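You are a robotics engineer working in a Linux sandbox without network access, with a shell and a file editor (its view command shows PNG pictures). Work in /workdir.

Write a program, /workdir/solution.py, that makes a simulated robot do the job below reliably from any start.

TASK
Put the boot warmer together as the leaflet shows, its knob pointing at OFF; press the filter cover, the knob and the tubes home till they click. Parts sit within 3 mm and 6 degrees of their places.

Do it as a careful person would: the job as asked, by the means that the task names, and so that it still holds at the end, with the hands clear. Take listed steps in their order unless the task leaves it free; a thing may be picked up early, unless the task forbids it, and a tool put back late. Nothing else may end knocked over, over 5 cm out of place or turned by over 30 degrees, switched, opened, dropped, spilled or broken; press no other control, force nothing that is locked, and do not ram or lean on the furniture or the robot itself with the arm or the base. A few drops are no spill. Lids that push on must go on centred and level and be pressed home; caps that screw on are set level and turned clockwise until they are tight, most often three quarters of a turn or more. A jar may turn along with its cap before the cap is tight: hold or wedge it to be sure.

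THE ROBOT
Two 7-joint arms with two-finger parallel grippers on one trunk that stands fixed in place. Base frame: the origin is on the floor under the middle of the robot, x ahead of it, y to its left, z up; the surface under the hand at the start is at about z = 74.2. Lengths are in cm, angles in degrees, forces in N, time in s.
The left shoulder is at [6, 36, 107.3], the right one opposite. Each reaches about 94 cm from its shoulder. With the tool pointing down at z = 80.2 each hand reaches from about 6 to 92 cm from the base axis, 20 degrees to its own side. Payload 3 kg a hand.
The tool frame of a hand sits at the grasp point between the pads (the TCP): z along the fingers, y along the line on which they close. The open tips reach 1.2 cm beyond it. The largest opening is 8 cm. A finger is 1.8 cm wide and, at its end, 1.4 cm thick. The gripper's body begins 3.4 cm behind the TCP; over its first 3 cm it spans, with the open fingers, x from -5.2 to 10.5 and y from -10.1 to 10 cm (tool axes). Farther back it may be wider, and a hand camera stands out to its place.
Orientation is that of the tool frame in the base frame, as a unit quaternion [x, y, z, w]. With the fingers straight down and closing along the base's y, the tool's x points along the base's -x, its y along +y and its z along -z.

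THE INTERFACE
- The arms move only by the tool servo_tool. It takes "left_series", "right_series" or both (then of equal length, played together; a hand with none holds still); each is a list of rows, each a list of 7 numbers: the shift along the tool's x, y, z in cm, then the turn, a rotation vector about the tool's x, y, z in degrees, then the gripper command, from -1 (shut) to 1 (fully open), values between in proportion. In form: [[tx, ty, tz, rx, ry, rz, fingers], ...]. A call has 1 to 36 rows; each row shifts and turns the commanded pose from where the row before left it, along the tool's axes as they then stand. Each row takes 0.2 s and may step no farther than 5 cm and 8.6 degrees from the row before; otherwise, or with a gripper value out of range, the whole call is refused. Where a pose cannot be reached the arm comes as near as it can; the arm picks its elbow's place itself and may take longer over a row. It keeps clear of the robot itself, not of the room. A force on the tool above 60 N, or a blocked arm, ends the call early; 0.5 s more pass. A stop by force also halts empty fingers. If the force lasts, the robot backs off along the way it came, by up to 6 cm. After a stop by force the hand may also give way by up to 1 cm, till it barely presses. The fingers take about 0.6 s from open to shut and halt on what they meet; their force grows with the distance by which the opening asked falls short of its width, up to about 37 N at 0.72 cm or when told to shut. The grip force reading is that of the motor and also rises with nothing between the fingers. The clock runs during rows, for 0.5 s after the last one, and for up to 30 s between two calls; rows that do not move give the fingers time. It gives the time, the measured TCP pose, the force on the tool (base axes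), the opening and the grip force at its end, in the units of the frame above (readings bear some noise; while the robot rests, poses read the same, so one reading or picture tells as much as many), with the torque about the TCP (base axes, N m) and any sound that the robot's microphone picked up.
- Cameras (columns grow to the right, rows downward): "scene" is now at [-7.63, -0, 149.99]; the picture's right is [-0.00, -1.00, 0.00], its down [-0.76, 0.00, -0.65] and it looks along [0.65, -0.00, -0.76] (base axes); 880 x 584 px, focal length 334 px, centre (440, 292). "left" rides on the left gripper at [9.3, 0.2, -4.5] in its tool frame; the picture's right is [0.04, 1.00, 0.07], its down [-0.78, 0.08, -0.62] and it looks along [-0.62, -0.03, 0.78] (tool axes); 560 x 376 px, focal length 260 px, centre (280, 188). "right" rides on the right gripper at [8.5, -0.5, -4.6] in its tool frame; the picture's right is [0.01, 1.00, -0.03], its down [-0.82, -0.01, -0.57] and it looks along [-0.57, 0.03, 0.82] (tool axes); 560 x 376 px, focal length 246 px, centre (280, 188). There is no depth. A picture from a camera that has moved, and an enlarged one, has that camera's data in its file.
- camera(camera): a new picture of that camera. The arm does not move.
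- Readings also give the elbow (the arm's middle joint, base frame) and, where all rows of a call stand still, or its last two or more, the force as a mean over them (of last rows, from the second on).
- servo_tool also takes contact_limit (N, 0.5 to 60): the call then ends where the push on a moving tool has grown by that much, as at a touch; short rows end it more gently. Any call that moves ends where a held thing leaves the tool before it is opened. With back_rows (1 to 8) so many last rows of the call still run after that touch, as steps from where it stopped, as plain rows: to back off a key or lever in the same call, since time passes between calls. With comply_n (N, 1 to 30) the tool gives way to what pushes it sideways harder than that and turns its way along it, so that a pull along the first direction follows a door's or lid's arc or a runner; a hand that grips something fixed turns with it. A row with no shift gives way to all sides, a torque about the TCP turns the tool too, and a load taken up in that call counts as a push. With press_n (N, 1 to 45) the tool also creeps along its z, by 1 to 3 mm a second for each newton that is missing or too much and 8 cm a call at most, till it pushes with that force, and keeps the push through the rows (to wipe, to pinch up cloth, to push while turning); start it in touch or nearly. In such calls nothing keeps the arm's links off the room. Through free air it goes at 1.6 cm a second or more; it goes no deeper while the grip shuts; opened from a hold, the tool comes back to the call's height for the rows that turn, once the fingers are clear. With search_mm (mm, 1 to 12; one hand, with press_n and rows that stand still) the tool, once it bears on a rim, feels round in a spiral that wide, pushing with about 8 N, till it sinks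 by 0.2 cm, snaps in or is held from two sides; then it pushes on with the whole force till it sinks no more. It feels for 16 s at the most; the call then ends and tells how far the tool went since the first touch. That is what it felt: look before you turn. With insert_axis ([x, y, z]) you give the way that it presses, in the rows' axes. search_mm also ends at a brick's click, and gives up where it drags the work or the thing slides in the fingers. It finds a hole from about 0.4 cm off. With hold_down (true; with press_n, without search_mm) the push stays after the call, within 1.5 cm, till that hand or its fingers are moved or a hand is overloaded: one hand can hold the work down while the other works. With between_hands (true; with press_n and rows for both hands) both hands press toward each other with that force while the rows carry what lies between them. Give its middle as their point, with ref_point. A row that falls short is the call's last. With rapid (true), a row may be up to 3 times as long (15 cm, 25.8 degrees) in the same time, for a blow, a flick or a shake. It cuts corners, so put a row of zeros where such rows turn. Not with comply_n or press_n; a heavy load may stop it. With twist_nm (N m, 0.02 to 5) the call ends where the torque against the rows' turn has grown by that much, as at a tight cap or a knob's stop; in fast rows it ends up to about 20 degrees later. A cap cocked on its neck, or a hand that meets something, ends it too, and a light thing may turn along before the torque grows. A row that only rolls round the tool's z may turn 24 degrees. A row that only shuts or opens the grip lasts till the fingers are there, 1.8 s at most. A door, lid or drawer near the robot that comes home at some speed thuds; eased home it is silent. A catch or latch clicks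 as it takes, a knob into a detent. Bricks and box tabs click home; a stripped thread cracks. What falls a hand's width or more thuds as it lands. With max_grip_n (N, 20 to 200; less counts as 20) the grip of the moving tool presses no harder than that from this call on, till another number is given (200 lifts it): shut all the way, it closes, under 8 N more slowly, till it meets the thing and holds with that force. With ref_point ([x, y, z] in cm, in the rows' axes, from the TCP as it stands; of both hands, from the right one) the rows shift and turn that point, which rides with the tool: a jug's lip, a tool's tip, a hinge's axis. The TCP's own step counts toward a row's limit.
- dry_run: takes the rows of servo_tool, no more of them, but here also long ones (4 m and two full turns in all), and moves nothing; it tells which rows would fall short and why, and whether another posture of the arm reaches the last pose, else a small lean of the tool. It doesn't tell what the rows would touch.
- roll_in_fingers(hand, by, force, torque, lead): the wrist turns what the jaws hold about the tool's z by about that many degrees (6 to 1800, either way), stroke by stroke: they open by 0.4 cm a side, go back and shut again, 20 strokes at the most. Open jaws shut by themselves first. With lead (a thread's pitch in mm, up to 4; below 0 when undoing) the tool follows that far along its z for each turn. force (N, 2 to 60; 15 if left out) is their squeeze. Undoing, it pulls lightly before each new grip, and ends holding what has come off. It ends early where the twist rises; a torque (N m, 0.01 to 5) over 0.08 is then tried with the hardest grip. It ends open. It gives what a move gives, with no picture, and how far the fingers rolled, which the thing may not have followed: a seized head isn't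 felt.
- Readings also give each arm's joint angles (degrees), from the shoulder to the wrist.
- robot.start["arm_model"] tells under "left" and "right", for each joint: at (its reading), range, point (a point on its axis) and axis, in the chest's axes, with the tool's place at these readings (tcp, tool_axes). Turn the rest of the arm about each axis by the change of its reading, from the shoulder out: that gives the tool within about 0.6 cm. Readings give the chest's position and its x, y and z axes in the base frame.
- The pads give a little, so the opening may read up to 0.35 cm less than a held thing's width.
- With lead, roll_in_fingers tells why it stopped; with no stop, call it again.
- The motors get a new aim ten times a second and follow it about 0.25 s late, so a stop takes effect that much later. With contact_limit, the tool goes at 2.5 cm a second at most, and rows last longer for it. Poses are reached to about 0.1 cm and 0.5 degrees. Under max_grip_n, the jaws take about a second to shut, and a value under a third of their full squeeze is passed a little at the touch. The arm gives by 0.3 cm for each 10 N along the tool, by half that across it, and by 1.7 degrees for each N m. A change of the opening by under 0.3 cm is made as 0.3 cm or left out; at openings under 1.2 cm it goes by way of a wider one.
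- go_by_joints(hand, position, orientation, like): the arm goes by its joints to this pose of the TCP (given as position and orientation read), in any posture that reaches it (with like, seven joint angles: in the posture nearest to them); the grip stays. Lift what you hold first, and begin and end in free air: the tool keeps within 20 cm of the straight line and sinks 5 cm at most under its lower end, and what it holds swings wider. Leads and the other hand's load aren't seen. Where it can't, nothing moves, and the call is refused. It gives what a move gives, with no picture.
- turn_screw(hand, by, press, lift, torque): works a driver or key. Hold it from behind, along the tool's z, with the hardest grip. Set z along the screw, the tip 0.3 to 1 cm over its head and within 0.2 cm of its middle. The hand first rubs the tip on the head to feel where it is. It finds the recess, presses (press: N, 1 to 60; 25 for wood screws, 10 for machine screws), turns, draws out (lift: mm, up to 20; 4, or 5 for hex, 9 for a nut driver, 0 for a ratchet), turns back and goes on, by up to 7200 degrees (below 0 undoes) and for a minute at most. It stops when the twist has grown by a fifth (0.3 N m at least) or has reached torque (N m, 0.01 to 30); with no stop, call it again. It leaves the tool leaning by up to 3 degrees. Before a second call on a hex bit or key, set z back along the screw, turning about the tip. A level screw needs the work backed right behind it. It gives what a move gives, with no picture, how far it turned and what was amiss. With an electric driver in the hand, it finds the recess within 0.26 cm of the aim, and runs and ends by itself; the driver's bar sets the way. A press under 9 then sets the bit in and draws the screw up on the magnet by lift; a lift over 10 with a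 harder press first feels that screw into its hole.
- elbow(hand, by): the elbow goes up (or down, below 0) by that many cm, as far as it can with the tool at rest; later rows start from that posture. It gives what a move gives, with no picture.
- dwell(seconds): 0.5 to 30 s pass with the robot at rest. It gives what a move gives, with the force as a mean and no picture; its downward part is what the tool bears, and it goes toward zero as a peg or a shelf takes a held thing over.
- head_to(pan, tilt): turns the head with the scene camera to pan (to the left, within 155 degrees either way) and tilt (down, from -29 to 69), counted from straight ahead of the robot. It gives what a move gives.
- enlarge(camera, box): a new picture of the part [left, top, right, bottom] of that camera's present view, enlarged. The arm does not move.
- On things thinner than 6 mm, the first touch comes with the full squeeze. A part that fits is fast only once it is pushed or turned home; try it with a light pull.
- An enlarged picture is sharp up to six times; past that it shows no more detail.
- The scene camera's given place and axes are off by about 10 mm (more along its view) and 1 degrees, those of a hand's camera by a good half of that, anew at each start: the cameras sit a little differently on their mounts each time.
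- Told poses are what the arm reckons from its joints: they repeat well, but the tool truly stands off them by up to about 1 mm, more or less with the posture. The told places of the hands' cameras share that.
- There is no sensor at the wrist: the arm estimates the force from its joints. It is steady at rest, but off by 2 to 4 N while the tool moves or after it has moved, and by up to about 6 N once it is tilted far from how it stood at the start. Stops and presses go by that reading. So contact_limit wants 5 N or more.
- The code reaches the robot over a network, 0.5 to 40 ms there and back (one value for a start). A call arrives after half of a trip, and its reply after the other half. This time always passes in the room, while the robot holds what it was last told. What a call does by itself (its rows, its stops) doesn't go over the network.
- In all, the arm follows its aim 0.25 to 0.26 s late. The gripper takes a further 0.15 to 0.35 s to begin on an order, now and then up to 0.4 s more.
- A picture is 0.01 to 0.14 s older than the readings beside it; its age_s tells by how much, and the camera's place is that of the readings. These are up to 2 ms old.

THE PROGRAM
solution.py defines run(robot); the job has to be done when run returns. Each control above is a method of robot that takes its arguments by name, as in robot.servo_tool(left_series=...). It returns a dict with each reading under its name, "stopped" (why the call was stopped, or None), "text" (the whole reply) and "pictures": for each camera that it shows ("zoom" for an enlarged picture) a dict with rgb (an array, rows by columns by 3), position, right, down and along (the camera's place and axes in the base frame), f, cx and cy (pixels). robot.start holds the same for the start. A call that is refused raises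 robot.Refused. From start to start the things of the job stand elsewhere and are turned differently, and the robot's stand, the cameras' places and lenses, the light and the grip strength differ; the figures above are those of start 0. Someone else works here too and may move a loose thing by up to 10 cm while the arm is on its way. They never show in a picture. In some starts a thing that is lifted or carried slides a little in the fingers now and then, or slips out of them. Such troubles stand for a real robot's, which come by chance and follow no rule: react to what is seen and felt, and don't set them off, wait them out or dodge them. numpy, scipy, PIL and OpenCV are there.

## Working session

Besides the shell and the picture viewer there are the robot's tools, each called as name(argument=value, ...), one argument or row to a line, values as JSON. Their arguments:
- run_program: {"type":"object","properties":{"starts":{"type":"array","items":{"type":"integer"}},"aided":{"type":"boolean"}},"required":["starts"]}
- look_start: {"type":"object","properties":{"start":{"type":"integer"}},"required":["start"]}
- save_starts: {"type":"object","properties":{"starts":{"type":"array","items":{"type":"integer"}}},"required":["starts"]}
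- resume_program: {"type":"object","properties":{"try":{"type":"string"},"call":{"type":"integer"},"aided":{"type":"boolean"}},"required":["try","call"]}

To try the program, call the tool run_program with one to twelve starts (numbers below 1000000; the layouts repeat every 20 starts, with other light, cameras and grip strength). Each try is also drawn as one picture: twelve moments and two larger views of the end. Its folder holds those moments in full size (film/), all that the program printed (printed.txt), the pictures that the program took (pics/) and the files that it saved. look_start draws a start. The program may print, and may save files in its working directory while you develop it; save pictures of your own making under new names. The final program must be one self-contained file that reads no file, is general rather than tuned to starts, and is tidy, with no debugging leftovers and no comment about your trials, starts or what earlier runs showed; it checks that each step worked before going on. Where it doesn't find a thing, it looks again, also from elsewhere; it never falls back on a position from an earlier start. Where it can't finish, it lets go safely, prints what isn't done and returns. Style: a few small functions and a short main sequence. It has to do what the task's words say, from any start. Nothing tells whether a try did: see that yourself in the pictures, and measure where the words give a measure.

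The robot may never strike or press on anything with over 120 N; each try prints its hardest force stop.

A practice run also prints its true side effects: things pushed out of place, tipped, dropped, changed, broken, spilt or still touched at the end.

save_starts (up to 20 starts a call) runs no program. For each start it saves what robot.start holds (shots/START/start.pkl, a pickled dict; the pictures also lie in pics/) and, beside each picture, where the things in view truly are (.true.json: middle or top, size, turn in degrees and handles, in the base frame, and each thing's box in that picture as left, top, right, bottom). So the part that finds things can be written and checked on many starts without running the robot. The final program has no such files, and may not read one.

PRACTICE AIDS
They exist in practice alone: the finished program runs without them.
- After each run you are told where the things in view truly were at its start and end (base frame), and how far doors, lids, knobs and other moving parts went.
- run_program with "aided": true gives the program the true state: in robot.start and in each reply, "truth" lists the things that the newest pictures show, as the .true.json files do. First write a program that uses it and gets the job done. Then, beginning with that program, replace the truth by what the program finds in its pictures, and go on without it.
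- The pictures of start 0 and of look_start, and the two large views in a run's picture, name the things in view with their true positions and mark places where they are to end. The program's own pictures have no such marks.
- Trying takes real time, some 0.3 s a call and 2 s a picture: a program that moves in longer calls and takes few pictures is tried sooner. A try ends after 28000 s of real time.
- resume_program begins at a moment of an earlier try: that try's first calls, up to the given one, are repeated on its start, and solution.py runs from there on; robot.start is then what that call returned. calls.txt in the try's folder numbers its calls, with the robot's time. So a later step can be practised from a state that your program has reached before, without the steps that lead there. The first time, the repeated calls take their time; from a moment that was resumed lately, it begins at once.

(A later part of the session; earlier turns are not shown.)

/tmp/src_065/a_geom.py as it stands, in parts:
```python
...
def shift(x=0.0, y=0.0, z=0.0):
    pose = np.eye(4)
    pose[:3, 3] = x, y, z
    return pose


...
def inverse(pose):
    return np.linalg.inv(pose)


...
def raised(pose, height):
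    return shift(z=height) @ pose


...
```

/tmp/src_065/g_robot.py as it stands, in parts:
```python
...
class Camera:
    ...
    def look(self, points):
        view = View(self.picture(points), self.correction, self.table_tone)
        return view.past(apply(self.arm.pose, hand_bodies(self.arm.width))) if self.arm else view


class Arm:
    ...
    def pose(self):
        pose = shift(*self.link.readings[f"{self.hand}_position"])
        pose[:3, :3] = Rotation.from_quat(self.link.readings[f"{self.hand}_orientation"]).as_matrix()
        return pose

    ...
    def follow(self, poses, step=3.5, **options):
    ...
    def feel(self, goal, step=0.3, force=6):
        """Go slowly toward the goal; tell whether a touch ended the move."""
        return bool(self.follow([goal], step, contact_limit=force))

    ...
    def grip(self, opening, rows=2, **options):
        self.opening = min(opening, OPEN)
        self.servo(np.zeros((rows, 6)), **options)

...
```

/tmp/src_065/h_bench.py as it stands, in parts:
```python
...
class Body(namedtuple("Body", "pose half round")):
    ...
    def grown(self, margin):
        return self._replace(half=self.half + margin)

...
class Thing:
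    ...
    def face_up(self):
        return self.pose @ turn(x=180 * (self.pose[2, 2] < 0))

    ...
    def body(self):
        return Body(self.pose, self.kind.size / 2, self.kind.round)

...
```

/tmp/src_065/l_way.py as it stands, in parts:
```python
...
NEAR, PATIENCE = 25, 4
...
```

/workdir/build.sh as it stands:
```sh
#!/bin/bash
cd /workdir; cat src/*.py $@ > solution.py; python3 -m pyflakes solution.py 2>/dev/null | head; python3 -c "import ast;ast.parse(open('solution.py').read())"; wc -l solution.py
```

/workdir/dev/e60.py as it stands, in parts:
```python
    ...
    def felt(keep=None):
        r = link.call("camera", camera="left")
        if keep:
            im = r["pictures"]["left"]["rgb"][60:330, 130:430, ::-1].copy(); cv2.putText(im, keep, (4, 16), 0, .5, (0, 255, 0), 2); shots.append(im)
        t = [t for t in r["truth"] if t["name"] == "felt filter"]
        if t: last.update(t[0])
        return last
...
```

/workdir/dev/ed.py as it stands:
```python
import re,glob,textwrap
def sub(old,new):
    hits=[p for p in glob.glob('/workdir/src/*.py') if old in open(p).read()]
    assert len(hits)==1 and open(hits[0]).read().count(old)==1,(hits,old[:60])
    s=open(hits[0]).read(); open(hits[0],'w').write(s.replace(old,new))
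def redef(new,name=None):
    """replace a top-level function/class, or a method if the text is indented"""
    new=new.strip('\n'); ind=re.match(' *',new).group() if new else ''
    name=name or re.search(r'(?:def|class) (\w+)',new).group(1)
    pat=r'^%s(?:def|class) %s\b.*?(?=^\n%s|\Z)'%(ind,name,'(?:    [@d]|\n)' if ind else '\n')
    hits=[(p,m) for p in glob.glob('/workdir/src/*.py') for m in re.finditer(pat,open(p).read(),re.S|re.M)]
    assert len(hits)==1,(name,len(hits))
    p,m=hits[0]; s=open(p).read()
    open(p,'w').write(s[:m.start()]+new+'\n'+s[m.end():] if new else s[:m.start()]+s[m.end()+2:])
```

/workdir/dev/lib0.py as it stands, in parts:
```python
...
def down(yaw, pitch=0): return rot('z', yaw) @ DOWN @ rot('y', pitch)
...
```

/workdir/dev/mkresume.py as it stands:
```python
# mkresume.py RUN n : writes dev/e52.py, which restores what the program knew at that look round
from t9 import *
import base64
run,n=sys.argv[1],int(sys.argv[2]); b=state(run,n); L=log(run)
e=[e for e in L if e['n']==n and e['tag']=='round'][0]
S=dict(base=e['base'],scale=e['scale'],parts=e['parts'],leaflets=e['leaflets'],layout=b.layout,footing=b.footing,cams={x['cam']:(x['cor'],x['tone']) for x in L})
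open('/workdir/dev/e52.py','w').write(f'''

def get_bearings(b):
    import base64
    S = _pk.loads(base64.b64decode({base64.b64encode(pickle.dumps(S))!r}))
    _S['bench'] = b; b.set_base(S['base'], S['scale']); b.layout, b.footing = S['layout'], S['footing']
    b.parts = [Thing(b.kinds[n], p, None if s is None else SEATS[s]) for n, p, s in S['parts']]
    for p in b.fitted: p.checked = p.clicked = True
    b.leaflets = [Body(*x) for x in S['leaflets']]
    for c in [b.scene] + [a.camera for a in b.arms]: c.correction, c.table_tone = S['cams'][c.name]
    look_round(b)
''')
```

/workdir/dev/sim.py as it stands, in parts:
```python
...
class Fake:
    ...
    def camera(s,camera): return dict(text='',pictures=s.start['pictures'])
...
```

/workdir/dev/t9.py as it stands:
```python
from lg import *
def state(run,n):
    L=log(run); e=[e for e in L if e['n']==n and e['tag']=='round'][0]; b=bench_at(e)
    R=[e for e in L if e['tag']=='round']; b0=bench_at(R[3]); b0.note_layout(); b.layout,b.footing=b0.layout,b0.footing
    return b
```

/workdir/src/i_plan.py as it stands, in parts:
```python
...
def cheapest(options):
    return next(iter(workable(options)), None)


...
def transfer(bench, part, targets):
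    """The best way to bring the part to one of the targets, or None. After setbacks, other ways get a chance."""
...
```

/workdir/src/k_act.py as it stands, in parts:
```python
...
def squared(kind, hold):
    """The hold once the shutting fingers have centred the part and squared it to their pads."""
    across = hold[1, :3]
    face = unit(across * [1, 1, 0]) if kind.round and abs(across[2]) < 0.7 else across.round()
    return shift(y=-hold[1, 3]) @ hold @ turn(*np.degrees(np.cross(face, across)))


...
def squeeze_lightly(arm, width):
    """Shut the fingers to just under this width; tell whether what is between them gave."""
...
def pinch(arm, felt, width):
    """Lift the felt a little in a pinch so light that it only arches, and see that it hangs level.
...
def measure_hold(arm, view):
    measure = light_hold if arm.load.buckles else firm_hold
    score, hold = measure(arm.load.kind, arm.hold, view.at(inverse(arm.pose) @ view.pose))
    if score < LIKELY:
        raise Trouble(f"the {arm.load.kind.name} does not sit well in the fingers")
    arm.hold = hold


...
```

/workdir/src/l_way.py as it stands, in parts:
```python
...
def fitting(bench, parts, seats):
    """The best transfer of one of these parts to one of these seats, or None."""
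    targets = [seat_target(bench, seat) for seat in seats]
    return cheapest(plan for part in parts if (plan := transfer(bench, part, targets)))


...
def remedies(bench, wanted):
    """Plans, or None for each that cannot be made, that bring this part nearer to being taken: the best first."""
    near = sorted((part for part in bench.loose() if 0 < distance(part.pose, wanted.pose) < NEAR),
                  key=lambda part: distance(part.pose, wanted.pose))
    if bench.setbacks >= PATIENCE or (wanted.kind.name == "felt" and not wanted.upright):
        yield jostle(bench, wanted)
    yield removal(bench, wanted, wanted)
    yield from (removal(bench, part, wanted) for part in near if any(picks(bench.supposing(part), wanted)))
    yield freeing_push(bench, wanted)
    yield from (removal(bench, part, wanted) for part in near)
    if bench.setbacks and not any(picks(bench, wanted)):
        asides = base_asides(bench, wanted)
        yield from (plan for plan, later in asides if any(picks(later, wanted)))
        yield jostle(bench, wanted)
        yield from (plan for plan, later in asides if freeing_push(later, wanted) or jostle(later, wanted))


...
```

```bash
cd /workdir && cat src/c_kit.py src/b_shapes.py && cat runs/068*/printed.txt | head -40; ls runs | tail -12
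```

```text
# ---------------------------------------------------------------- the kit

DECK, FRAME_TOP, SOCKET_TOP, TUBE_LENGTH = 4.5, 5.17, 6.4, 13.0
FRAME, SPINDLE, SOCKETS = (-3.92, -3.29), (4.33, -3.44), [(-5.375, 3.135), (5.375, 3.135)]
USUAL_SCALE, ROUGH_TABLE_HEIGHT = 1.15, 74.2


def arc(centre, radii, start, stop, points=5):
    angles = np.radians(np.linspace(start, stop, points))
    return list(np.add(centre, np.c_[np.cos(angles), np.sin(angles)] * radii))


def rings(*corners):
    """A closed profile through these corners."""
    start = np.mean([corners[0], corners[-1]], axis=0)
    return [start, *corners, start]


SOLIDS = {
    "base": [
        Solid([(-6.5, 0), *arc((-0.78, 0.8), 0.78, -90, 0), *arc((-0.74, DECK - 0.74), 0.74, 0, 90), (-6.5, DECK)],
              half=(9.5, 6.5), corner=0.78),
        *[Solid(rings((2.08, DECK), (2.08, 6.32), (2, SOCKET_TOP), (1.72, SOCKET_TOP), (1.58, 6.26), (1.58, DECK)),
                at=socket) for socket in SOCKETS],
        Solid(rings((0, DECK), (0, FRAME_TOP), (-0.21, FRAME_TOP), (-0.21, DECK)), half=(2.66, 1.87), at=FRAME),
        *[stripe((0.155, 1.25), np.add(FRAME, (0.482 * k, 0)), DECK + 0.02) for k in range(-4, 5)],
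        Solid([(0.25, DECK), (0.25, 5.3), (0, 5.37)], at=SPINDLE)],
    "felt": [block((2.35, 1.57), 1.55)],
    "cover": [Solid([(-2.245, 1.63), (-0.31, 1.63), (-0.31, 0), (0, 0), (0, 1.96), (-2.245, 1.96)], half=(3.03, 2.245)),
              *[stripe((0.168, 1.31), (0.69 * k, 0), 1.97) for k in range(-3, 4)]],
    "knob": [Solid([(0, 0), (1.26, 0), (1.26, 1.3), (1.13, 1.5), (0, 1.5)]), stripe((0.565, 0.14), (-0.565, 0), 1.53)],
    "tube": [Solid(rings((1.558, 0), (1.558, TUBE_LENGTH), (1.3, TUBE_LENGTH), (1.3, 0)))],
    "cup": [Solid(rings((2.51, 0), (2.51, 1.46), (2.27, 1.46), (2.27, 0.47), (1.61, 0.47), (1.61, 0)))],
    "nozzle": [Solid([(0, 0), (1.08, 0), (1.21, 0.12), (1.22, 1.37), (1.89, 1.37), (1.89, 4.25), (1.64, 5.33),
                      (1.0, 6.08), (0, 6.3)])],
}

# Ranges of lightness and of warmth (red over blue), as logarithms of their ratio to the table's.
COLOURS = {
    "base": ((-1.5, -0.1), (-0.9, -0.2)), "felt": ((-0.45, 1.0), (-0.12, 0.15)), "cover": ((-1.3, 0.5), (0.4, 3.0)),
    "knob": ((-0.45, 1.0), (-0.15, 0.2)), "tube": ((-0.7, 0.6), (-0.3, 0.07)), "cup": ((-1.3, 0.5), (0.4, 3.0)),
    "nozzle": ((-2.2, -0.4), (-0.25, 0.1)),
}

# How a part usually rests, and how else it may: its turn, and the yaw after which it looks the same.
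RESTS = {"base": [(turn(), 360)], "felt": [(turn(), 180)], "cover": [(turn(), 180)], "knob": [(turn(), 0)],
         "tube": [(turn(x=90), 180), (turn(), 0)], "cup": [(turn(), 0)], "nozzle": [(turn(), 0)]}
ODD_RESTS = {"felt": [(turn(x=90), 180), (turn(y=90), 180)],
             "cover": [(turn(x=90), 360), (turn(y=90), 360), (turn(x=180), 180)],
             "knob": [(turn(x=90), 360), (turn(x=180), 0)], "tube": [],
             "cup": [(turn(x=90), 360), (turn(x=180), 0)], "nozzle": [(turn(x=90), 360)]}
AGAINST_BASE = {"tube": [(turn(x=tilt), 360) for tilt in range(20, 80, 10)]}

# The leaflet's steps. `spot` and `floor` tell where on the base the part's underside ends up,
# `rim` is the height at which it meets the seat's edge if it comes down off centre.
Seat = namedtuple("Seat", "name spot floor rim")
TUBE_TOP = DECK + TUBE_LENGTH
SEATS = [Seat("felt", FRAME, DECK, FRAME_TOP), Seat("cover", FRAME, DECK, FRAME_TOP), Seat("knob", SPINDLE, DECK, 5.36),
         *[Seat("tube", socket, DECK, SOCKET_TOP) for socket in SOCKETS],
         *[Seat("cup", socket, SOCKET_TOP, TUBE_TOP) for socket in SOCKETS],
         *[Seat("nozzle", socket, TUBE_TOP - 1.37, TUBE_TOP) for socket in SOCKETS]]
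# The parts that click home, each with the opening at which the fingertips bear on its top.
CLICKING = {"cover": 2.4, "knob": 1.3, "tube": 2.0}


class Kind(Shape):
    """One sort of part of the kit."""

    def __init__(self, name, scale):
        super().__init__(SOLIDS[name], scale)
        self.name, self.flat = name, self.size[2] < self.size[1]

    def half_extent(self, direction):
        """How far the part reaches from its middle in this direction of its own axes."""
        x, y, z = np.abs(direction) * self.size / 2
        return (np.hypot(x, y) if self.round else x + y) + z

    def clearest(self, view):
        """The view in which the part stands out best from the table."""
        return view.vivid() if self.name == "tube" else view

    def resting(self, attitude, spot):
        """The pose in which the part, turned like this, rests on this point of the table."""
        pose = attitude.copy()
        pose[:3, 3] = spot + UP * self.half_extent(attitude[2, :3])
        return pose

    def symmetries(self, pointer_counts=True):
        """The turns after which the part sits just as well."""
        step = 360 if self.name == "knob" and pointer_counts else 15 if self.round else 180
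        flips = (0, 180) if self.name in ("felt", "tube") else (0,)
        return np.array([turn(z=yaw) @ turn(x=flip) for yaw in range(0, 360, step) for flip in flips])


# ---------------------------------------------------------------- shapes

def subdivided(points, scale=1.0, step=0.5):
    """The polyline with extra points, so that no piece is longer than step."""
    points = np.array(points, float)
    pieces = [np.linspace(a, b, int(norm((b - a) * scale) / step) + 1, endpoint=False)
              for a, b in zip(points, points[1:])]
    return np.vstack(pieces + [points[-1]])


class Solid:
    """A profile of (offset, height) points swept round an axis, or round a rectangle of half sizes `half`
    whose corners are rounded with the radius `corner`."""

    CELL = 0.025

    def __init__(self, profile, half=(0, 0), at=(0, 0), corner=0):
        self.profile, self.half, self.at = np.array(profile, float), np.array(half, float), np.array(at, float)
        self.corner = corner
        cells = self.cells(self.profile[:, 0], self.profile[:, 1])
        section = np.zeros(cells.max(axis=0)[::-1] + 3, np.uint8)
        self.section = cv2.erode(cv2.fillPoly(section, [cells], 1), np.ones((5, 5))) > 0

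    def cells(self, offset, height):
        return np.stack([(offset + self.half.min()) / self.CELL, height / self.CELL + 2], -1).astype(np.int32)

    def contains(self, points):
        x, y = np.abs(points[..., 0] - self.at[0]), np.abs(points[..., 1] - self.at[1])
        offset = np.maximum(x - self.half[0], y - self.half[1]) if self.half.any() else np.hypot(x, y)
        cells = np.clip(self.cells(offset, points[..., 2]), 0, np.array(self.section.shape[::-1]) - 1)
        return self.section[cells[..., 1], cells[..., 0]]

    def edges(self):
        """For each edge of the mesh: its middle, its run and the normals of the faces beside it."""
        if self.half.any():
            corners = [(1, -1), (1, 1), (-1, 1), (-1, -1), (1, -1)]
            ring = subdivided(corners, self.half, 0.35)[:-1]
        else:
            angles = np.radians(np.arange(0, 360, 7.5))
            ring = np.c_[np.cos(angles), np.sin(angles)]
        profile = subdivided(self.profile)
        flat = ring[:, None] * (self.half + profile[:, :1])
        if self.corner:
            outer = np.sign(flat) * np.maximum(np.abs(flat) - self.half + self.corner, 0)
            flat += unit(outer) * np.abs(outer).max(axis=2, keepdims=True) - outer
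        here = np.dstack([self.at + flat, np.broadcast_to(profile[:, 1], flat.shape[:2])])
        beside = np.roll(here, -1, axis=0)
        normals = unit(np.cross(beside[:, 1:] - here[:, :-1], here[:, 1:] - beside[:, :-1]))
        level = [(here + beside)[:, 1:-1] / 2, (beside - here)[:, 1:-1], normals[:, :-1], normals[:, 1:]]
        rising = [(here[:, 1:] + here[:, :-1]) / 2, np.diff(here, axis=1), normals, np.roll(normals, 1, axis=0)]
        return np.concatenate([np.stack(group, 2).reshape(-1, 4, 3) for group in (level, rising)])


def block(half, height):
    return Solid([(-min(half), 0), (0, 0), (0, height), (-min(half), height)], half)


def stripe(half, at, height):
    return Solid([(0, height - 0.01), (0, height), (-min(half), height)], half, at)


class Shape:
    """A thing made of solids. Its origin is its middle, and `scale` turns the solids' lengths into cm."""

    def __init__(self, solids, scale):
        self.bodies = [solid for solid in solids if solid.section.any()]
        self.round = not solids[0].half.any()
        edges = np.concatenate([solid.edges() for solid in solids])
        self.size = np.ptp(edges[:, 0], axis=0) * scale
        self.scale, self.middle = scale, UP * self.size / 2
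        edges[:, :2] *= scale
        edges[:, 0] -= self.middle
        bend = np.sum(edges[:, 2] * edges[:, 3], axis=1)
        real = (bend < 0.9999) & (norm(edges[:, 1]) > 0.02)
        self.edges, self.sharp = edges[real], bend[real] < 0.75
        cloud = np.random.default_rng(0).uniform(-0.5, 0.5, (1000, 3)) * self.size
        self.inner_points = cloud[self.contains(cloud)][:40]
        self.corners = self.edges[:, 0]

    def contains(self, points):
        return np.any([solid.contains((points + self.middle) / self.scale) for solid in self.bodies], axis=0)

    def end(self, side):
        """The shape with only the edges of its last quarter along x, on this side."""
        end, keep = copy.copy(self), self.edges[:, 0, 0] * np.sign(side) > self.size[0] / 4
        end.edges, end.sharp = self.edges[keep], self.sharp[keep]
        return end

    def hides(self, points, eye, depth):
        """Which points have the shape between them and the eye, within `depth` of them."""
        steps = np.geomspace(0.6, depth, 36) - 0.5
        return self.contains(points[:, None] + unit(eye - points)[:, None] * steps[:, None]).any(axis=1)

    def outline(self, eye):
        """Middles and runs of the creases and silhouette edges that show from the eye."""
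        front = np.einsum("nkd,nd->nk", self.edges[:, 2:], eye - self.edges[:, 0]) > 0
        edges = self.edges[np.where(self.sharp, front.any(axis=1), front[:, 0] != front[:, 1])]
        edges = edges[~self.hides(edges[:, 0], eye, norm(self.size))]
        return edges[:, 0], edges[:, 1]


0.77 0.16 z0.35 | rise 0.34 give 0.08 | LEFT give 0.28 rel [0.29 0.06 0.76] up 0.20 t179 |  rel [0.33 0.04 0.81] up 2.10 t179 size [5.4, 3.6, 1.8]
0.77 0.16 z0.53 | rise 0.07 give 0.02 | LEFT give 0.28 rel [ 0.37 -0.01  0.98] up 0.40 t179 |  rel [ 0.38 -0.03  1.  ] up 1.90 t179 size [5.4, 3.6, 1.8]
0.77 0.3 z0.42 | rise 1.35 give 1.20 |  give 0.21 rel [0.14 0.12 1.17] up 0.20 t180 | LEFT rel [ 0.16 -0.03  1.44] up 1.10 t171 size [5.4, 3.6, 1.8]
0.4 0.16 z0.71 | rise 0.10 give 0.02 | LEFT give 0.25 rel [0.34 0.03 1.05] up 0.50 t180 |  rel [0.3  0.03 1.1 ] up 2.20 t179 size [5.4, 3.6, 1.8]
0.4 0.3 z0.80 | rise 0.99 give 1.20 |  give 0.35 rel [0.19 0.05 1.39] up 0.20 t180 |  rel [ 0.2  -0.02  1.46] up 1.80 t180 size [5.4, 3.6, 1.8]
0 0.3 z1.14 | rise 0.40 give 0.48 |  give 0.18 rel [0.25 0.17 2.41] up 0.00 t180 |  rel [0.34 0.03 3.63] up 0.00 t180 size [5.4, 3.6, 1.8]
0.77 0.1 z0.40 | rise 1.05 give 0.08 |  give 0.15 rel [0.24 0.05 1.44] up 0.30 t179 |  rel [ 0.23 -0.06  1.48] up 1.50 t179 size [5.4, 3.6, 1.8]
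0.77 0.45 z0.43 | rise 0.52 give 0.31 | LEFT give 0.54 rel [ 0.38 -0.03  1.24] up 0.20 t180 |  rel [ 0.38 -0.03  1.26] up 1.60 t180 size [5.4, 3.6, 1.8]
0.6 0.2 z0.55 | rise 0.01 give 0.18 |  give 0.18 rel [0.31 0.05 1.97] up 0.00 t180 |  rel [0.28 0.01 3.03] up 0.00 t180 size [5.4, 3.6, 1.8]
0.6 0.2 z0.67 | rise 0.00 give 0.18 |  give 0.18 rel [0.36 0.03 1.83] up 0.00 t180 |  rel [0.36 0.01 3.04] up 0.00 t180 size [5.4, 3.6, 1.8]
065_start272
065_start273
065_start274
065_start275
066_start272
067_start249
067_start257
067_start267
067_start272
067_start273
067_start275
068_start249
```

```bash
cd /workdir/dev && python3 - <<'EOF'
from ed import *
redef('''def squeeze_lightly(arm, width):
    """Shut the fingers to just under this width; tell whether what is between them arched up.
    What wants to bend downward instead either does not give, or lifts the hand."""
    squeeze = 0.16
    for _ in range(4):
        arm.grip(width + 0.25, max_grip_n=200)
        height = arm.pose[2, 3]
        arm.grip(width - squeeze, rows=6)
        give, lifted = width - arm.width, arm.pose[2, 3] > height + 0.04
        if lifted or 0.11 < give < 0.27 or give < squeeze - 0.14:
            break
        squeeze += 0.04 * (give < squeeze)
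    return give > 0.06 and not lifted
''')
redef('''def pinch(arm, felt, width):
    """Lift the felt a little in a pinch so light that it only arches, and see that it hangs level.
    On its back it does not give until it is lifted, and then it sags, so it is taken lower down."""
    lower_down = shift(*(1 - felt.kind.size[2]) * felt.face_up[:3, 2]) @ arm.pose
    arches = squeeze_lightly(arm, width)
    if not arches:
        arm.grip(width + 0.5)
        arm.feel(lower_down, step=0.15)
        squeeze_lightly(arm, width)
    start = arm.pose
    if arm.follow([raised(start, 1.3)], step=0.4):
        arm.follow([raised(start, 1.3)], step=0.4)
    arm.load, arm.hold = felt, squared(felt.kind, inverse(start) @ felt.face_up @ shift(z=0.4 if arches else -0.3))
    try:
        measure_hold(arm, arm.camera.look(felt.body.grown(2).corners))
    except Trouble:
        arm.follow([start], step=0.4)
        raise
''')
EOF
cd /workdir; cat src/h_bench.py | sed -n 1,110p; grep -n "" runs/067_start249/my.txt | sed -n 1,60p | cut -c1-200
```

```text
# ---------------------------------------------------------------- what stands on the table

class Body(namedtuple("Body", "pose half round")):
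    """A box or an upright cylinder to keep clear of."""

    def gaps(self, points):
        local = np.abs((points - place_of(self.pose)) @ self.pose[:3, :3])
        if self.round:
            local[..., 0], local[..., 1] = np.hypot(local[..., 0], local[..., 1]), -np.inf
        return norm(np.maximum(local - self.half, 0)) + np.minimum((local - self.half).max(axis=-1), 0)

    def grown(self, margin):
        return self._replace(half=self.half + margin)

    @property
    def corners(self):
        return apply(self.pose, list(itertools.product(*[(-half, half) for half in self.half])))


class Thing:
    """The base or a part. A fitted part has a seat; a loose one is stale if it has to be looked for anew."""

    def __init__(self, kind, pose, seat=None):
        self.kind, self.pose, self.seat = kind, pose, seat
        self.stale, self.clicked, self.presses, self.checked = False, False, 0, False

    @property
    def upright(self):
        return abs(self.pose[2, 2]) > (0.7 if self.kind.flat else 0.96)

    @property
    def overturned(self):
        """Whether it is a flat part with a top, and lies on its side or its head."""
        return self.kind.flat and self.kind.name != "felt" and tilt_of(self.pose) > 45

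    @property
    def buckles(self):
        """Whether it would buckle in a firm grip from above."""
        return self.kind.name == "felt" and self.upright

    @property
    def face_up(self):
        return self.pose @ turn(x=180 * (self.pose[2, 2] < 0))

    @property
    def body(self):
        return Body(self.pose, self.kind.size / 2, self.kind.round)

    @property
    def corners(self):
        return apply(self.pose, self.kind.corners)

    @property
    def foot(self):
        return np.r_[place_of(self.pose)[:2], self.corners[:, 2].min()]

    def displacement(self, motion):
        """How far this motion takes the point of the thing that it takes farthest."""
        return norm(apply(motion, self.corners) - self.corners).max()


class Bench:
    """The robot's arms and cameras, and all that is known of the table."""

    def __init__(self, robot):
        self.link = Link(robot)
        self.arms = [Arm(self.link, hand) for hand in HANDS]
        self.scene = Camera(self.link, "scene")
        self.kinds, self.base, self.parts = {}, None, []
        self.leaflets, self.clutter, self.layout, self.footing = [], [], None, None
        self.refuted, self.doubts, self.setbacks = [], [], 0

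    def set_base(self, pose, scale):
        self.kinds = {name: Kind(name, scale) for name in SOLIDS}
        self.base, self.parts = Thing(self.kinds["base"], pose), []

    def base_motion(self, view, rough=np.eye(4), spread=ON_TABLE):
        """The support for the base in this view, and the motion that it has made, which is about the rough one."""
        view = view.past(apply(rough, part.corners) for part in self.fitted)
        score, pose = settled(self.base.kind, rough @ self.base.pose, view, spread)
        return score, pose @ inverse(self.base.pose)

    def move_base(self, motion):
        for thing in [self.base] + self.fitted:
            thing.pose = motion @ thing.pose

    def on_base(self, spot, height):
        return self.base.pose @ shift(*np.r_[spot, height] * self.base.kind.scale - self.base.kind.middle)

    def seat_pose(self, seat):
        return self.on_base(seat.spot, seat.floor) @ shift(*self.kinds[seat.name].middle)

    def slide(self, seat):
        """How far above its seat a part is let go: pinched felt would buckle on the frame; a tube stops the palm."""
        depth = (seat.rim - seat.floor) * self.base.kind.scale
        return depth - {"felt": -0.5, "cup": 4.4}.get(seat.name, depth)

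    def depth(self, seat):
        """How far below the seat's rim the hand takes the part."""
        return (seat.rim - seat.floor) * self.base.kind.scale - self.slide(seat)

    def carrier(self, seat):
        """The fitted tube or the base on which the seat is."""
        tubes = (part for part in self.fitted if part.seat[:2] == ("tube", seat.spot) and part.seat != seat)
        return next(tubes, self.base)

    def supposing(self, gone=None, *added, filled=()):
        """The bench as it would be without one part, with these others, and with these seats filled."""
        bench = copy.copy(self)
        bench.parts = [part for part in self.parts if part is not gone]
1:[20] ! go_by_joints l {}  [] pos [35.98, 51.99, 114.31] F [-1.3, 0.5, 0.0] w 7.99
2:[36] ! go_by_joints r {}  [] pos [36.01, -52.02, 114.32] F [1.0, 0.1, -0.3] w 7.99
3:[37] calibrate None scale 1.138 [57.2  -9.17 77.52] err [0.1  0.03 0.02] tilt 0.0/0 yaw 0.1 [(1.141, [73.9, 81.2])] table 73.88
4:[38]  track [0.83] err [0.1  0.03 0.02] tilt 0.0/0 yaw 0.1
5:[39]  sighted felt scene s0.00 shown 1.00 off [-0.   -0.02 -0.62] [ 1.4  4.9 -0.9] err [  5.16 -27.68   4.46] tilt 5.1/0 yaw 74.2
6:[39] look_round missing [] bad [] clutter 10
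7:[46]  track [0.83] err [0.1  0.03 0.02] tilt 0.0/0 yaw 0.1
8:[46] look_round missing [] bad [] clutter 11
9:[46] calibrate 79.05 scale 1.138 [57.19 -9.18 77.57] err [0.09 0.02 0.07] tilt 0.0/0 yaw -0.0 [(1.141, [73.9, 81.2])] table 73.93
10:[47]  track [0.83] err [0.09 0.02 0.07] tilt 0.0/0 yaw -0.0
11:[48]  sighted felt scene s0.00 shown 1.00 off [-0.01 -0.03 -0.65] [ 0.4  5.7 -0.7] err [  5.13 -27.7    4.48] tilt 5.7/0 yaw 74.3
12:[48] look_round missing [] bad [] clutter 11
13:[49]  track [0.83] err [0.09 0.02 0.07] tilt 0.0/0 yaw -0.0
14:[49] look_round missing [] bad [] clutter 10
15:[49] PICK felt right cost 0.6 lean 0 [47.93 14.23 74.81] to seat
16:[52]  close s0.85 moved [ 0.17 -0.04  0.  ] err [ 0.1  -0.1   0.01] tilt 0.0/0 yaw 0.3
17:[58]  hold s0.00 w 3.37 slid [0. 0. 0.] [0. 0. 0.] err [-0.3  -0.1   0.88] tilt 0.4/112 yaw -0.9
18:[61] Setback: the felt does not sit well in the fingers.
19:[65]  track [0.83] err [0.09 0.02 0.07] tilt 0.0/0 yaw -0.0
20:[66]  sighted felt scene s0.00 shown 1.00 off [-0.01 -0.03 -0.65] [ 0.4  5.7 -0.7] err [  4.93 -27.7    3.68] tilt 5.7/120 yaw 74.3
21:[66] look_round missing [] bad ['felt err [-0.18 -0.15 -0.79] tilt 0.0/120 yaw -1.5'] clutter 12
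22:[66] PICK felt right cost 0.6 lean 0 [48.02 14.15 74.81] to seat
23:[70]  close s0.68 moved [0.2  0.53 0.21] err [ 0.02  0.38 -0.58] tilt 57.7/120 yaw 0.1
24:[70] Setback: the felt does not lie as it was seen.
25:[73]  track [0.83] err [0.09 0.02 0.07] tilt 0.0/0 yaw -0.0
26:[73] look_round missing [] bad [] clutter 12
27:[73] PICK felt right cost 11.9 lean 7 [48.22 14.68 75.02] to seat
28:[76]  close s0.85 moved [ 0.09 -0.38  0.4 ] err [ 0.11  0.   -0.18] tilt 63.4/120 yaw 0.8
29:[81] Setback: the fingers missed the felt.
30:[84]  track [0.82] err [0.09 0.02 0.07] tilt 0.0/0 yaw -0.0
31:[85]  sighted felt scene s0.00 shown 1.00 off [-0.01 -0.03 -0.65] [ 0.4  5.7 -0.7] err [  3.13 -31.2    4.48] tilt 5.7/180 yaw 72.3
32:[85] look_round missing [] bad [] clutter 11
33:[85] PICK felt left cost 1.7 lean 0 [49.91 17.75 74.81] to seat
34:[87]  close s0.82 moved [0.11 0.09 0.  ] err [0.02 0.04 0.01] tilt 0.0/180 yaw -0.6
35:[92] ! servo_tool l {} stopped in row 3 (left hand): the held thing left the tool [] pos [50.17, 17.52, 76.83] F [-0.3, 1.0, -0.3] w 3.4
36:[95] Setback: the felt slipped.
37:[97]  track [0.83] err [0.09 0.02 0.07] tilt 0.0/0 yaw -0.0
38:[98]  sighted felt scene s0.00 shown 1.00 off [-0.01 -0.03 -0.65] [ 0.3  5.7 -0.7] err [  3.03 -31.1    4.48] tilt 5.7/180 yaw 73.3
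39:[98] look_round missing [] bad [] clutter 11
40:[98] PICK felt left cost 3.0 lean 8 [49.98 17.64 74.81] to seat
41:[100]  close s0.84 moved [0.1  0.08 0.  ] err [-0.02  0.02  0.01] tilt 0.0/180 yaw 0.4
42:[109] ! servo_tool l {} stopped in row 4 (left hand): the held thing left the tool [] pos [50.19, 17.4, 76.86] F [-0.5, 0.7, 0.1] w 3.3
43:[112] Setback: the felt slipped.
44:[114]  track [0.82] err [0.09 0.02 0.07] tilt 0.0/0 yaw -0.0
45:[115]  sighted felt scene s0.00 shown 1.00 off [-0.01 -0.03 -0.65] [ 0.5  5.6 -0.8] err [  3.13 -31.     4.48] tilt 5.6/180 yaw 73.2
46:[115] look_round missing [] bad [] clutter 11
47:[115] PUSH felt [-1.83 -2.38  0.  ]
48:[118]  close s0.93 moved [ 0.19  0.08 -0.27] err [ 0.09  0.07 -0.26] tilt 5.3/180 yaw 0.7
49:[125]  track [0.83] 
50:[126]  sighted felt scene s0.00 shown 1.00 off [-0.01 -0.04 -0.65] [ 0.3  5.7 -0.7] 
51:[126] look_round missing [] bad [] clutter 11
52:[126] PICK felt right cost 0.7 lean 0 [49.14 15.85 74.81] to seat
53:[129]  close s0.82 moved [0.21 0.01 0.  ] 
54:[135]  hold s0.00 w 3.37 slid [0. 0. 0.] [0. 0. 0.] err [ 0.16 -0.04  1.32] tilt 0.0/180 yaw 0.1
55:[138] Setback: the felt does not sit well in the fingers.
56:[141]  track [0.83] err [0.09 0.02 0.07] tilt 0.0/0 yaw -0.0
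57:[142]  sighted felt scene s0.00 shown 1.00 off [-0.01 -0.03 -0.65] [ 0.3  5.7 -0.8] err [  3.83 -29.4    4.48] tilt 5.7/180 yaw 56.2
58:[142] look_round missing [] bad [] clutter 11
59:[142] PICK felt right cost 0.7 lean 0 [49.18 15.99 74.81] to seat
60:[145]  close s0.83 moved [ 0.19 -0.01  0.  ] err [ 0.08 -0.02  0.01] tilt 0.0/180 yaw 0.5
```

```bash
cd /workdir/dev && python3 - <<'EOF'
from ed import *
sub('''    @property
    def face_up(self):''', '''    @property
    def flimsy(self):
        """Whether it is the felt on its edge, which is better tipped flat than gripped."""
        return self.kind.name == "felt" and not self.upright

    @property
    def face_up(self):''')
sub('''    return cheapest(plan for part in parts if (plan := transfer(bench, part, targets)))''',
    '''    return cheapest(plan for part in parts if not part.flimsy and (plan := transfer(bench, part, targets)))''')
sub('''if bench.setbacks >= PATIENCE or (wanted.kind.name == "felt" and not wanted.upright):''', '''if bench.setbacks >= PATIENCE or wanted.flimsy:''')
EOF
cd /workdir; ./build.sh; python3 dev/tidy.py; cd dev; python3 mkresume.py 067_start249 85; cd ..; ./build.sh dev/debug.py dev/e52.py; sed -n 80,90p runs/067_start249/calls.txt | cut -c1-160
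```

```text
2130 solution.py
unused ['run']
undefined []
long []
prints ['print(f"Setback: {trouble}.")', 'print("Not done: the base could not be located, so nothing was fitted.")', 'print(f"Not done: {\'; \'.join(faults)}." if faults else "The boot warmer is put together.")']
files []
longest [(25, 'get_bearings'), (24, 'solve'), (24, 'grasps'), (22, 'match_edges'), (22, 'look_closely'), (22, 'aim')]
2259 solution.py
80 233.7 s servo_tool
81 235.2 s servo_tool
82 242.9 s servo_tool
83 245.1 s servo_tool
84 245.1 s enlarge
85 245.5 s enlarge
86 255.3 s servo_tool
87 255.3 s enlarge
88 256.5 s servo_tool
89 259.5 s servo_tool
90 260.8 s servo_tool
```

resume_program(
  try="067_start249",
  call=85,
  aided=true,
)

```text
start 249: the program ran to its end; ended at 697 s after 187 calls; force stops 0; side effects: none; picture: runs/069_start249/film.png
truly, at the start (base frame, cm): boot warmer base middle [57.1, -9.2, 77.5], turned 6.0 degrees; felt filter middle [48.0, 14.3, 74.8], turned 111.0 degrees; drip cup middle [59.9, 5.6, 74.7], turned 51.0 degrees; nozzle middle [70.5, 18.5, 77.4], turned -91.0 degrees; drip cup middle [38.1, -10.5, 74.7], turned -94.0 degrees; nozzle middle [38.0, -19.8, 77.4], turned 52.0 degrees; filter cover middle [46.1, 3.0, 75.0], turned 43.0 degrees; timer knob middle [60.6, -34.0, 74.8], turned -140.0 degrees; air tube middle [49.5, 22.7, 75.6], turned 177.0 degrees; air tube middle [44.7, -27.9, 75.6], turned 0.0 degrees; worn sole brush middle [59.0, 31.3, 76.0], turned -92.0 degrees; boot scraper middle [51.9, 50.4, 78.7], turned -105.0 degrees; thumb nut middle [61.4, 47.8, 77.4], turned -105.0 degrees; new sole brush middle [51.9, 50.4, 76.8], turned -105.0 degrees; thumb nut middle [42.3, 52.9, 77.4], turned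 -105.0 degrees; leaflet middle [87.9, -1.6, 88.1], turned -95.0 degrees
truly, at the end (base frame, cm): boot warmer base middle [57.1, -9.1, 77.5], turned 6.0 degrees; felt filter middle [53.1, -13.3, 79.9], turned 6.0 degrees; drip cup middle [50.6, -6.3, 82.0], turned 3.0 degrees; nozzle middle [62.9, -5.0, 95.8], turned -136.0 degrees; drip cup middle [62.9, -4.9, 82.0], turned -21.0 degrees; nozzle middle [50.7, -6.3, 95.8], turned 73.0 degrees; filter cover middle [53.1, -13.3, 80.2], turned 6.0 degrees; timer knob middle [62.4, -12.5, 79.9], turned 4.0 degrees; air tube middle [62.8, -5.0, 86.4], turned 10.0 degrees; air tube middle [50.7, -6.3, 86.4], turned -83.0 degrees; thumb nut middle [42.3, 52.9, 77.4], turned -105.0 degrees; boot scraper middle [51.9, 50.4, 78.7], turned -105.0 degrees; new sole brush middle [51.9, 50.4, 76.8], turned -105.0 degrees; thumb nut middle [61.4, 47.8, 77.4], turned -105.0 degrees
The boot warmer is put together.
real 444 s, cpu 44
```

```bash
cd /workdir; head -24 runs/069_start249/my.txt | cut -c1-200; tail -5 runs/069_start249/my.txt | cut -c1-300; ./build.sh; cd dev; python3 mkresume.py 067_start249 73; cd ..; ./build.sh dev/debug.py dev/e52.py
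```

```text
[4]  track [0.83] err [0.09 0.02 0.07] tilt 0.0/0 yaw -0.0
[4] look_round missing [] bad [] clutter 10
[4] PICK felt right cost 0.7 lean 0 [49.91 17.75 74.81] to seat
[7]  close s0.84 moved [0.19 0.   0.  ] err [ 0.1  -0.05  0.01] tilt 0.0/180 yaw -0.1
[11] ! servo_tool r {} stopped in row 4 (right hand): the held thing left the tool [] pos [50.08, 18.18, 76.39] F [2.1, 0.6, -0.3] w 3.27
[15] ! servo_tool r {} stopped in row 6 (right hand): the held thing left the tool [] pos [50.23, 18.33, 76.52] F [2.0, 1.4, 9.1] w 2.54
[17]  hold s0.42 w 3.37 slid [-0.    0.03  0.  ] [0.52 0.01 0.16] err [ 0.15 -0.29 -0.67] tilt 0.5/180 yaw -0.2
[20]  hold s0.50 w 3.37 slid [-0.01  0.05  0.  ] [ 1.12 -0.28  0.1 ] err [-0.33 -0.01 -0.69] tilt 1.3/179 yaw -0.3
[20]  seat s0.85 (array([-0.08, -0.06,  0.  ]), array([ 0.14, -0.05,  0.02]))
[22]  lowered [ 0.02  0.04 -0.04]
[26]  track [0.81] err [0.09 0.02 0.07] tilt 0.0/0 yaw -0.0
[27]  sighted felt scene s0.76 shown 1.00 off [-0.01 -0.04  0.  ] [-0.6 -0.1 -0.4] err [ 0.03 -0.    0.03] tilt 0.6/180 yaw -0.4
[27]  inspect True
[27] PICK cover left cost 3.7 lean 0 [46.11  2.96 75.05] to seat
[29]  close s0.97 moved [ 0.06 -0.04  0.  ] err [ 0.07 -0.07  0.05] tilt 0.0/0 yaw -0.3
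[35]  hold s0.96 w 6.9 slid [-0.05  0.01  0.03] [-0.01 -0.13  0.02] err [ 0.02 -0.11  0.01] tilt 0.2/0 yaw -0.3
[35]  seat s0.83 (array([-0.05, -0.06,  0.02]), array([ 0.05,  0.07, -0.01]))
[38] ! servo_tool l {'press_n': 20}  ['heard: snap'] pos [53.11, -13.44, 80.62] F [-3.8, 4.2, 19.8] w 6.9
[38]  lowered [ 0.04 -0.07 -0.02]
[44]  track [0.82] err [0.09 0.02 0.07] tilt 0.0/0 yaw -0.0
[45]  sighted cover scene s0.96 shown 1.00 off [-0.   -0.02  0.07] [-0.1 -0.1  0.2] err [0.03 0.01 0.04] tilt 0.1/0 yaw 0.2
[45]  inspect True
[45] PICK knob right cost 3.5 lean 0 [ 60.71 -34.1   74.8 ] to seat
[47]  close s0.67 moved [-0.08  0.01  0.  ] err [ 0.04 -0.09 -0.  ] tilt 0.0/0 yaw 0.6
[186]  sighted nozzle scene s0.73 shown 1.00 off [0.   0.05 0.05] [ 0.1  1.  -0.6] err [0.   0.06 0.1 ] tilt 1.0/0
[186]  inspect True
[186] The boot warmer is put together.
[187] VERDICT [] clicks 4
[187] real 444 s, cpu 44
2130 solution.py
2259 solution.py
```

resume_program(
  try="067_start249",
  call=73,
  aided=true,
)

```text
start 249: the program ran to its end; ended at 740 s after 213 calls; force stops 0; side effects: none; picture: runs/070_start249/film.png
truly, at the start (base frame, cm): boot warmer base middle [57.1, -9.2, 77.5], turned 6.0 degrees; felt filter middle [48.0, 14.3, 74.8], turned 111.0 degrees; drip cup middle [59.9, 5.6, 74.7], turned 51.0 degrees; nozzle middle [70.5, 18.5, 77.4], turned -91.0 degrees; drip cup middle [38.1, -10.5, 74.7], turned -94.0 degrees; nozzle middle [38.0, -19.8, 77.4], turned 52.0 degrees; filter cover middle [46.1, 3.0, 75.0], turned 43.0 degrees; timer knob middle [60.6, -34.0, 74.8], turned -140.0 degrees; air tube middle [49.5, 22.7, 75.6], turned 177.0 degrees; air tube middle [44.7, -27.9, 75.6], turned 0.0 degrees; worn sole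 brush middle [59.0, 31.3, 76.0], turned -92.0 degrees; boot scraper middle [51.9, 50.4, 78.7], turned -105.0 degrees; thumb nut middle [61.4, 47.8, 77.4], turned -105.0 degrees; new sole brush middle [51.9, 50.4, 76.8], turned -105.0 degrees; thumb nut middle [42.3, 52.9, 77.4], turned -105.0 degrees; leaflet middle [87.9, -1.6, 88.1], turned -95.0 degrees
truly, at the end (base frame, cm): boot warmer base middle [57.0, -9.1, 77.5], turned 5.0 degrees; felt filter middle [53.0, -13.2, 79.9], turned 5.0 degrees; drip cup middle [50.5, -6.2, 82.0], turned 28.0 degrees; nozzle middle [62.8, -5.0, 95.8], turned -76.0 degrees; drip cup middle [62.8, -5.0, 82.0], turned -87.0 degrees; nozzle middle [50.6, -6.1, 95.8], turned 73.0 degrees; filter cover middle [52.9, -13.3, 80.2], turned 6.0 degrees; timer knob middle [62.3, -12.6, 79.9], turned 4.0 degrees; air tube middle [62.8, -5.0, 86.4], turned -84.0 degrees; air tube middle [50.6, -6.2, 86.4], turned -92.0 degrees; thumb nut middle [42.3, 52.9, 77.4], turned -105.0 degrees; boot scraper middle [51.9, 50.4, 78.7], turned -105.0 degrees; new sole brush middle [51.9, 50.4, 76.8], turned -105.0 degrees; thumb nut middle [61.4, 47.8, 77.4], turned -105.0 degrees
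The boot warmer is put together.
real 475 s, cpu 66
```

```bash
cd /workdir; head -40 runs/070_start249/my.txt | cut -c1-200; tail -3 runs/070_start249/my.txt | cut -c1-300; sed -n 7,18p runs/069_start249/mycalls.txt | cut -c1-220
```

```text
[4]  track [0.83] err [0.09 0.02 0.07] tilt 0.0/0 yaw -0.0
[4] look_round missing [] bad [] clutter 9
[4] PUSH felt [-2.75 -1.19 -0.  ]
[7]  close s0.67 moved [-0.25 -0.11  0.  ] err [-0.23  0.27 -0.58] tilt 57.7/120 yaw -1.4
[13]  track [0.83] err [0.09 0.02 0.07] tilt 0.0/0 yaw -0.0
[14]  sighted felt scene s0.00 shown 1.00 off [-0.01 -0.03 -0.65] [ 0.4  5.6 -0.8] err [  4.73 -27.7    4.48] tilt 5.6/180 yaw 73.2
[14] look_round missing [] bad [] clutter 12
[14] PICK felt right cost 0.6 lean 0 [48.27 14.27 74.81] to seat
[18]  close s0.86 moved [ 0.17 -0.03  0.  ] err [ 0.04 -0.05  0.01] tilt 0.0/180 yaw 0.1
[27] ! servo_tool r {} stopped in row 3 (right hand): the held thing left the tool [] pos [48.43, 14.54, 75.83] F [2.3, 0.5, -1.2] w 3.3
[29]  hold s0.39 w 3.3 slid [ 0.    0.01 -0.  ] [ 0.16 -0.02  0.23] err [ 0.13 -0.25 -0.29] tilt 0.2/180 yaw -0.1
[32]  hold s0.60 w 3.3 slid [-0.01  0.03  0.  ] [ 0.95 -0.29  0.01] err [-0.23 -0.08 -0.28] tilt 1.2/180 yaw -0.2
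[32]  seat s0.86 (array([-0.08, -0.07,  0.02]), array([ 0.14, -0.01,  0.03]))
[34]  lowered [-0.02  0.02 -0.11]
[38]  track [0.81] err [0.09 0.02 0.07] tilt 0.0/0 yaw -0.0
[39]  sighted felt scene s0.76 shown 1.00 off [-0.01 -0.06  0.01] [-0.3 -0.1 -0.2] err [ 0.03 -0.02  0.04] tilt 0.3/180 yaw -0.3
[39]  inspect True
[39] PICK cover left cost 3.7 lean 0 [46.11  2.96 75.05] to seat
[41]  close s0.97 moved [ 0.   -0.04  0.  ] err [ 0.01 -0.07  0.05] tilt 0.0/0 yaw -0.3
[47]  hold s0.96 w 6.9 slid [-0.05  0.    0.05] [-0.02 -0.13  0.01] err [ 0.04 -0.12  0.03] tilt 0.5/1 yaw -0.1
[47]  seat s0.84 (array([-0.05, -0.04,  0.03]), array([ 0.06,  0.05, -0.01]))
[50] ! servo_tool l {'press_n': 20}  ['heard: snap'] pos [53.06, -13.34, 80.62] F [-5.3, 4.0, 19.6] w 6.9
[50]  lowered [-0.02  0.01 -0.05]
[57]  track [0.82] err [ 0.09 -0.08  0.07] tilt 0.0/0 yaw -0.0
[58]  sighted cover scene s0.95 shown 1.00 off [ 0.01  0.05 -0.01] [-0.1 -0.1  0. ] err [ 0.15 -0.02 -0.04] tilt 0.2/0 yaw 0.0
[58]  inspect True
[58] PICK knob right cost 3.5 lean 0 [ 60.71 -34.1   74.8 ] to seat
[60]  close s0.67 moved [-0.09  0.01  0.  ] err [ 0.02 -0.09 -0.  ] tilt 0.0/0 yaw 0.6
[66]  hold s0.87 w 2.74 slid [-0.   -0.06 -0.03] [ 0.   -0.01  0.  ] err [0.03 0.08 0.09] tilt 0.3/0 yaw 0.8
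[66]  seat s0.78 (array([-0.08,  0.21, -0.04]), array([-0.  ,  0.04, -0.66]))
[70] ! servo_tool r {'press_n': 10, 'search_mm': 4} ht hand): it sank and bears again, or is held from two sides ['heard: snap'] pos [62.29, -12.54, 80.59] F [3.5, -1.2, 1.5] w 2.74
[70]  lowered [-0.07 -0.16  0.09]
[75]  track [0.83 0.76] err [0.07 0.   0.07] tilt 0.0/0 yaw -0.3
[76]  sighted knob scene s0.86 shown 1.00 off [-0.01 -0.04  0.12] [-0.4 -1.  -1.5] err [ 0.05 -0.05  0.14] tilt 1.1/0 yaw 0.2
[76]  inspect True
[76] PICK tube right cost 7.7 lean 45 [49.32 22.7  75.7 ] to seat
[79]  close s0.63 moved [0.18 0.11 0.  ] err [0.   0.11 0.1 ] tilt 90.0/90
[86]  hold s0.86 w 3.53 slid [-0.05 -0.    0.  ] [-0.04 -0.01  0.15] err [ 0.09  0.03 -0.05] tilt 179.9/180
[86]  seat s0.00 False
[87]  seat s0.00 False
[212] The boot warmer is put together.
[213] VERDICT [] clicks 4
[213] real 475 s, cpu 66
[7] t=None enlarge right
[8] t=262.1 servo_tool r {}  [] pos [49.96, 18.08, 81.52] F [1.1, 0.2, -1.4] w 5.12
[9] t=265.0 servo_tool r {'contact_limit': 8}  [] pos [50.0, 18.09, 75.97] F [3.1, 0.2, 1.9] w 5.12
[10] t=266.2 servo_tool r {}  [] pos [49.99, 18.09, 75.98] F [2.6, -0.6, -0.6] w 3.8
[11] t=267.7 servo_tool r {} stopped in row 4 (right hand): the held thing left the tool [] pos [50.08, 18.18, 76.39] F [2.1, 0.6, -0.3] w 3.27
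[12] t=268.9 servo_tool r {}  [] pos [50.08, 18.17, 76.36] F [3.3, 1.1, -1.1] w 4.06
[13] t=271.0 servo_tool r {'contact_limit': 6}  [] pos [50.04, 18.03, 75.16] F [1.7, 1.6, -0.7] w 4.06
[14] t=272.4 servo_tool r {}  [] pos [50.03, 18.04, 75.21] F [2.5, 1.5, -1.3] w 3.76
[15] t=274.1 servo_tool r {} stopped in row 6 (right hand): the held thing left the tool [] pos [50.23, 18.33, 76.52] F [2.0, 1.4, 9.1] w 2.54
[16] t=275.4 servo_tool r {}  [] pos [50.19, 18.16, 77.04] F [1.6, 0.3, -1.0] w 3.37
[17] t=None enlarge right
[18] t=276.9 servo_tool r {}  [] pos [49.86, 18.07, 82.5] F [2.1, 0.7, -0.1] w 3.37
```

```bash
cd /workdir; ./build.sh; python3 dev/tidy.py; md5sum solution.py; df -h /workdir | tail -1
```

```text
2130 solution.py
unused ['run']
undefined []
long []
prints ['print(f"Setback: {trouble}.")', 'print("Not done: the base could not be located, so nothing was fitted.")', 'print(f"Not done: {\'; \'.join(faults)}." if faults else "The boot warmer is put together.")']
files []
longest [(25, 'get_bearings'), (24, 'solve'), (24, 'grasps'), (22, 'match_edges'), (22, 'look_closely'), (22, 'aim')]
f733bf16e928888b38e3bbcbe836060c  solution.py
/dev/vda        252G   17G   65G  21% /
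```

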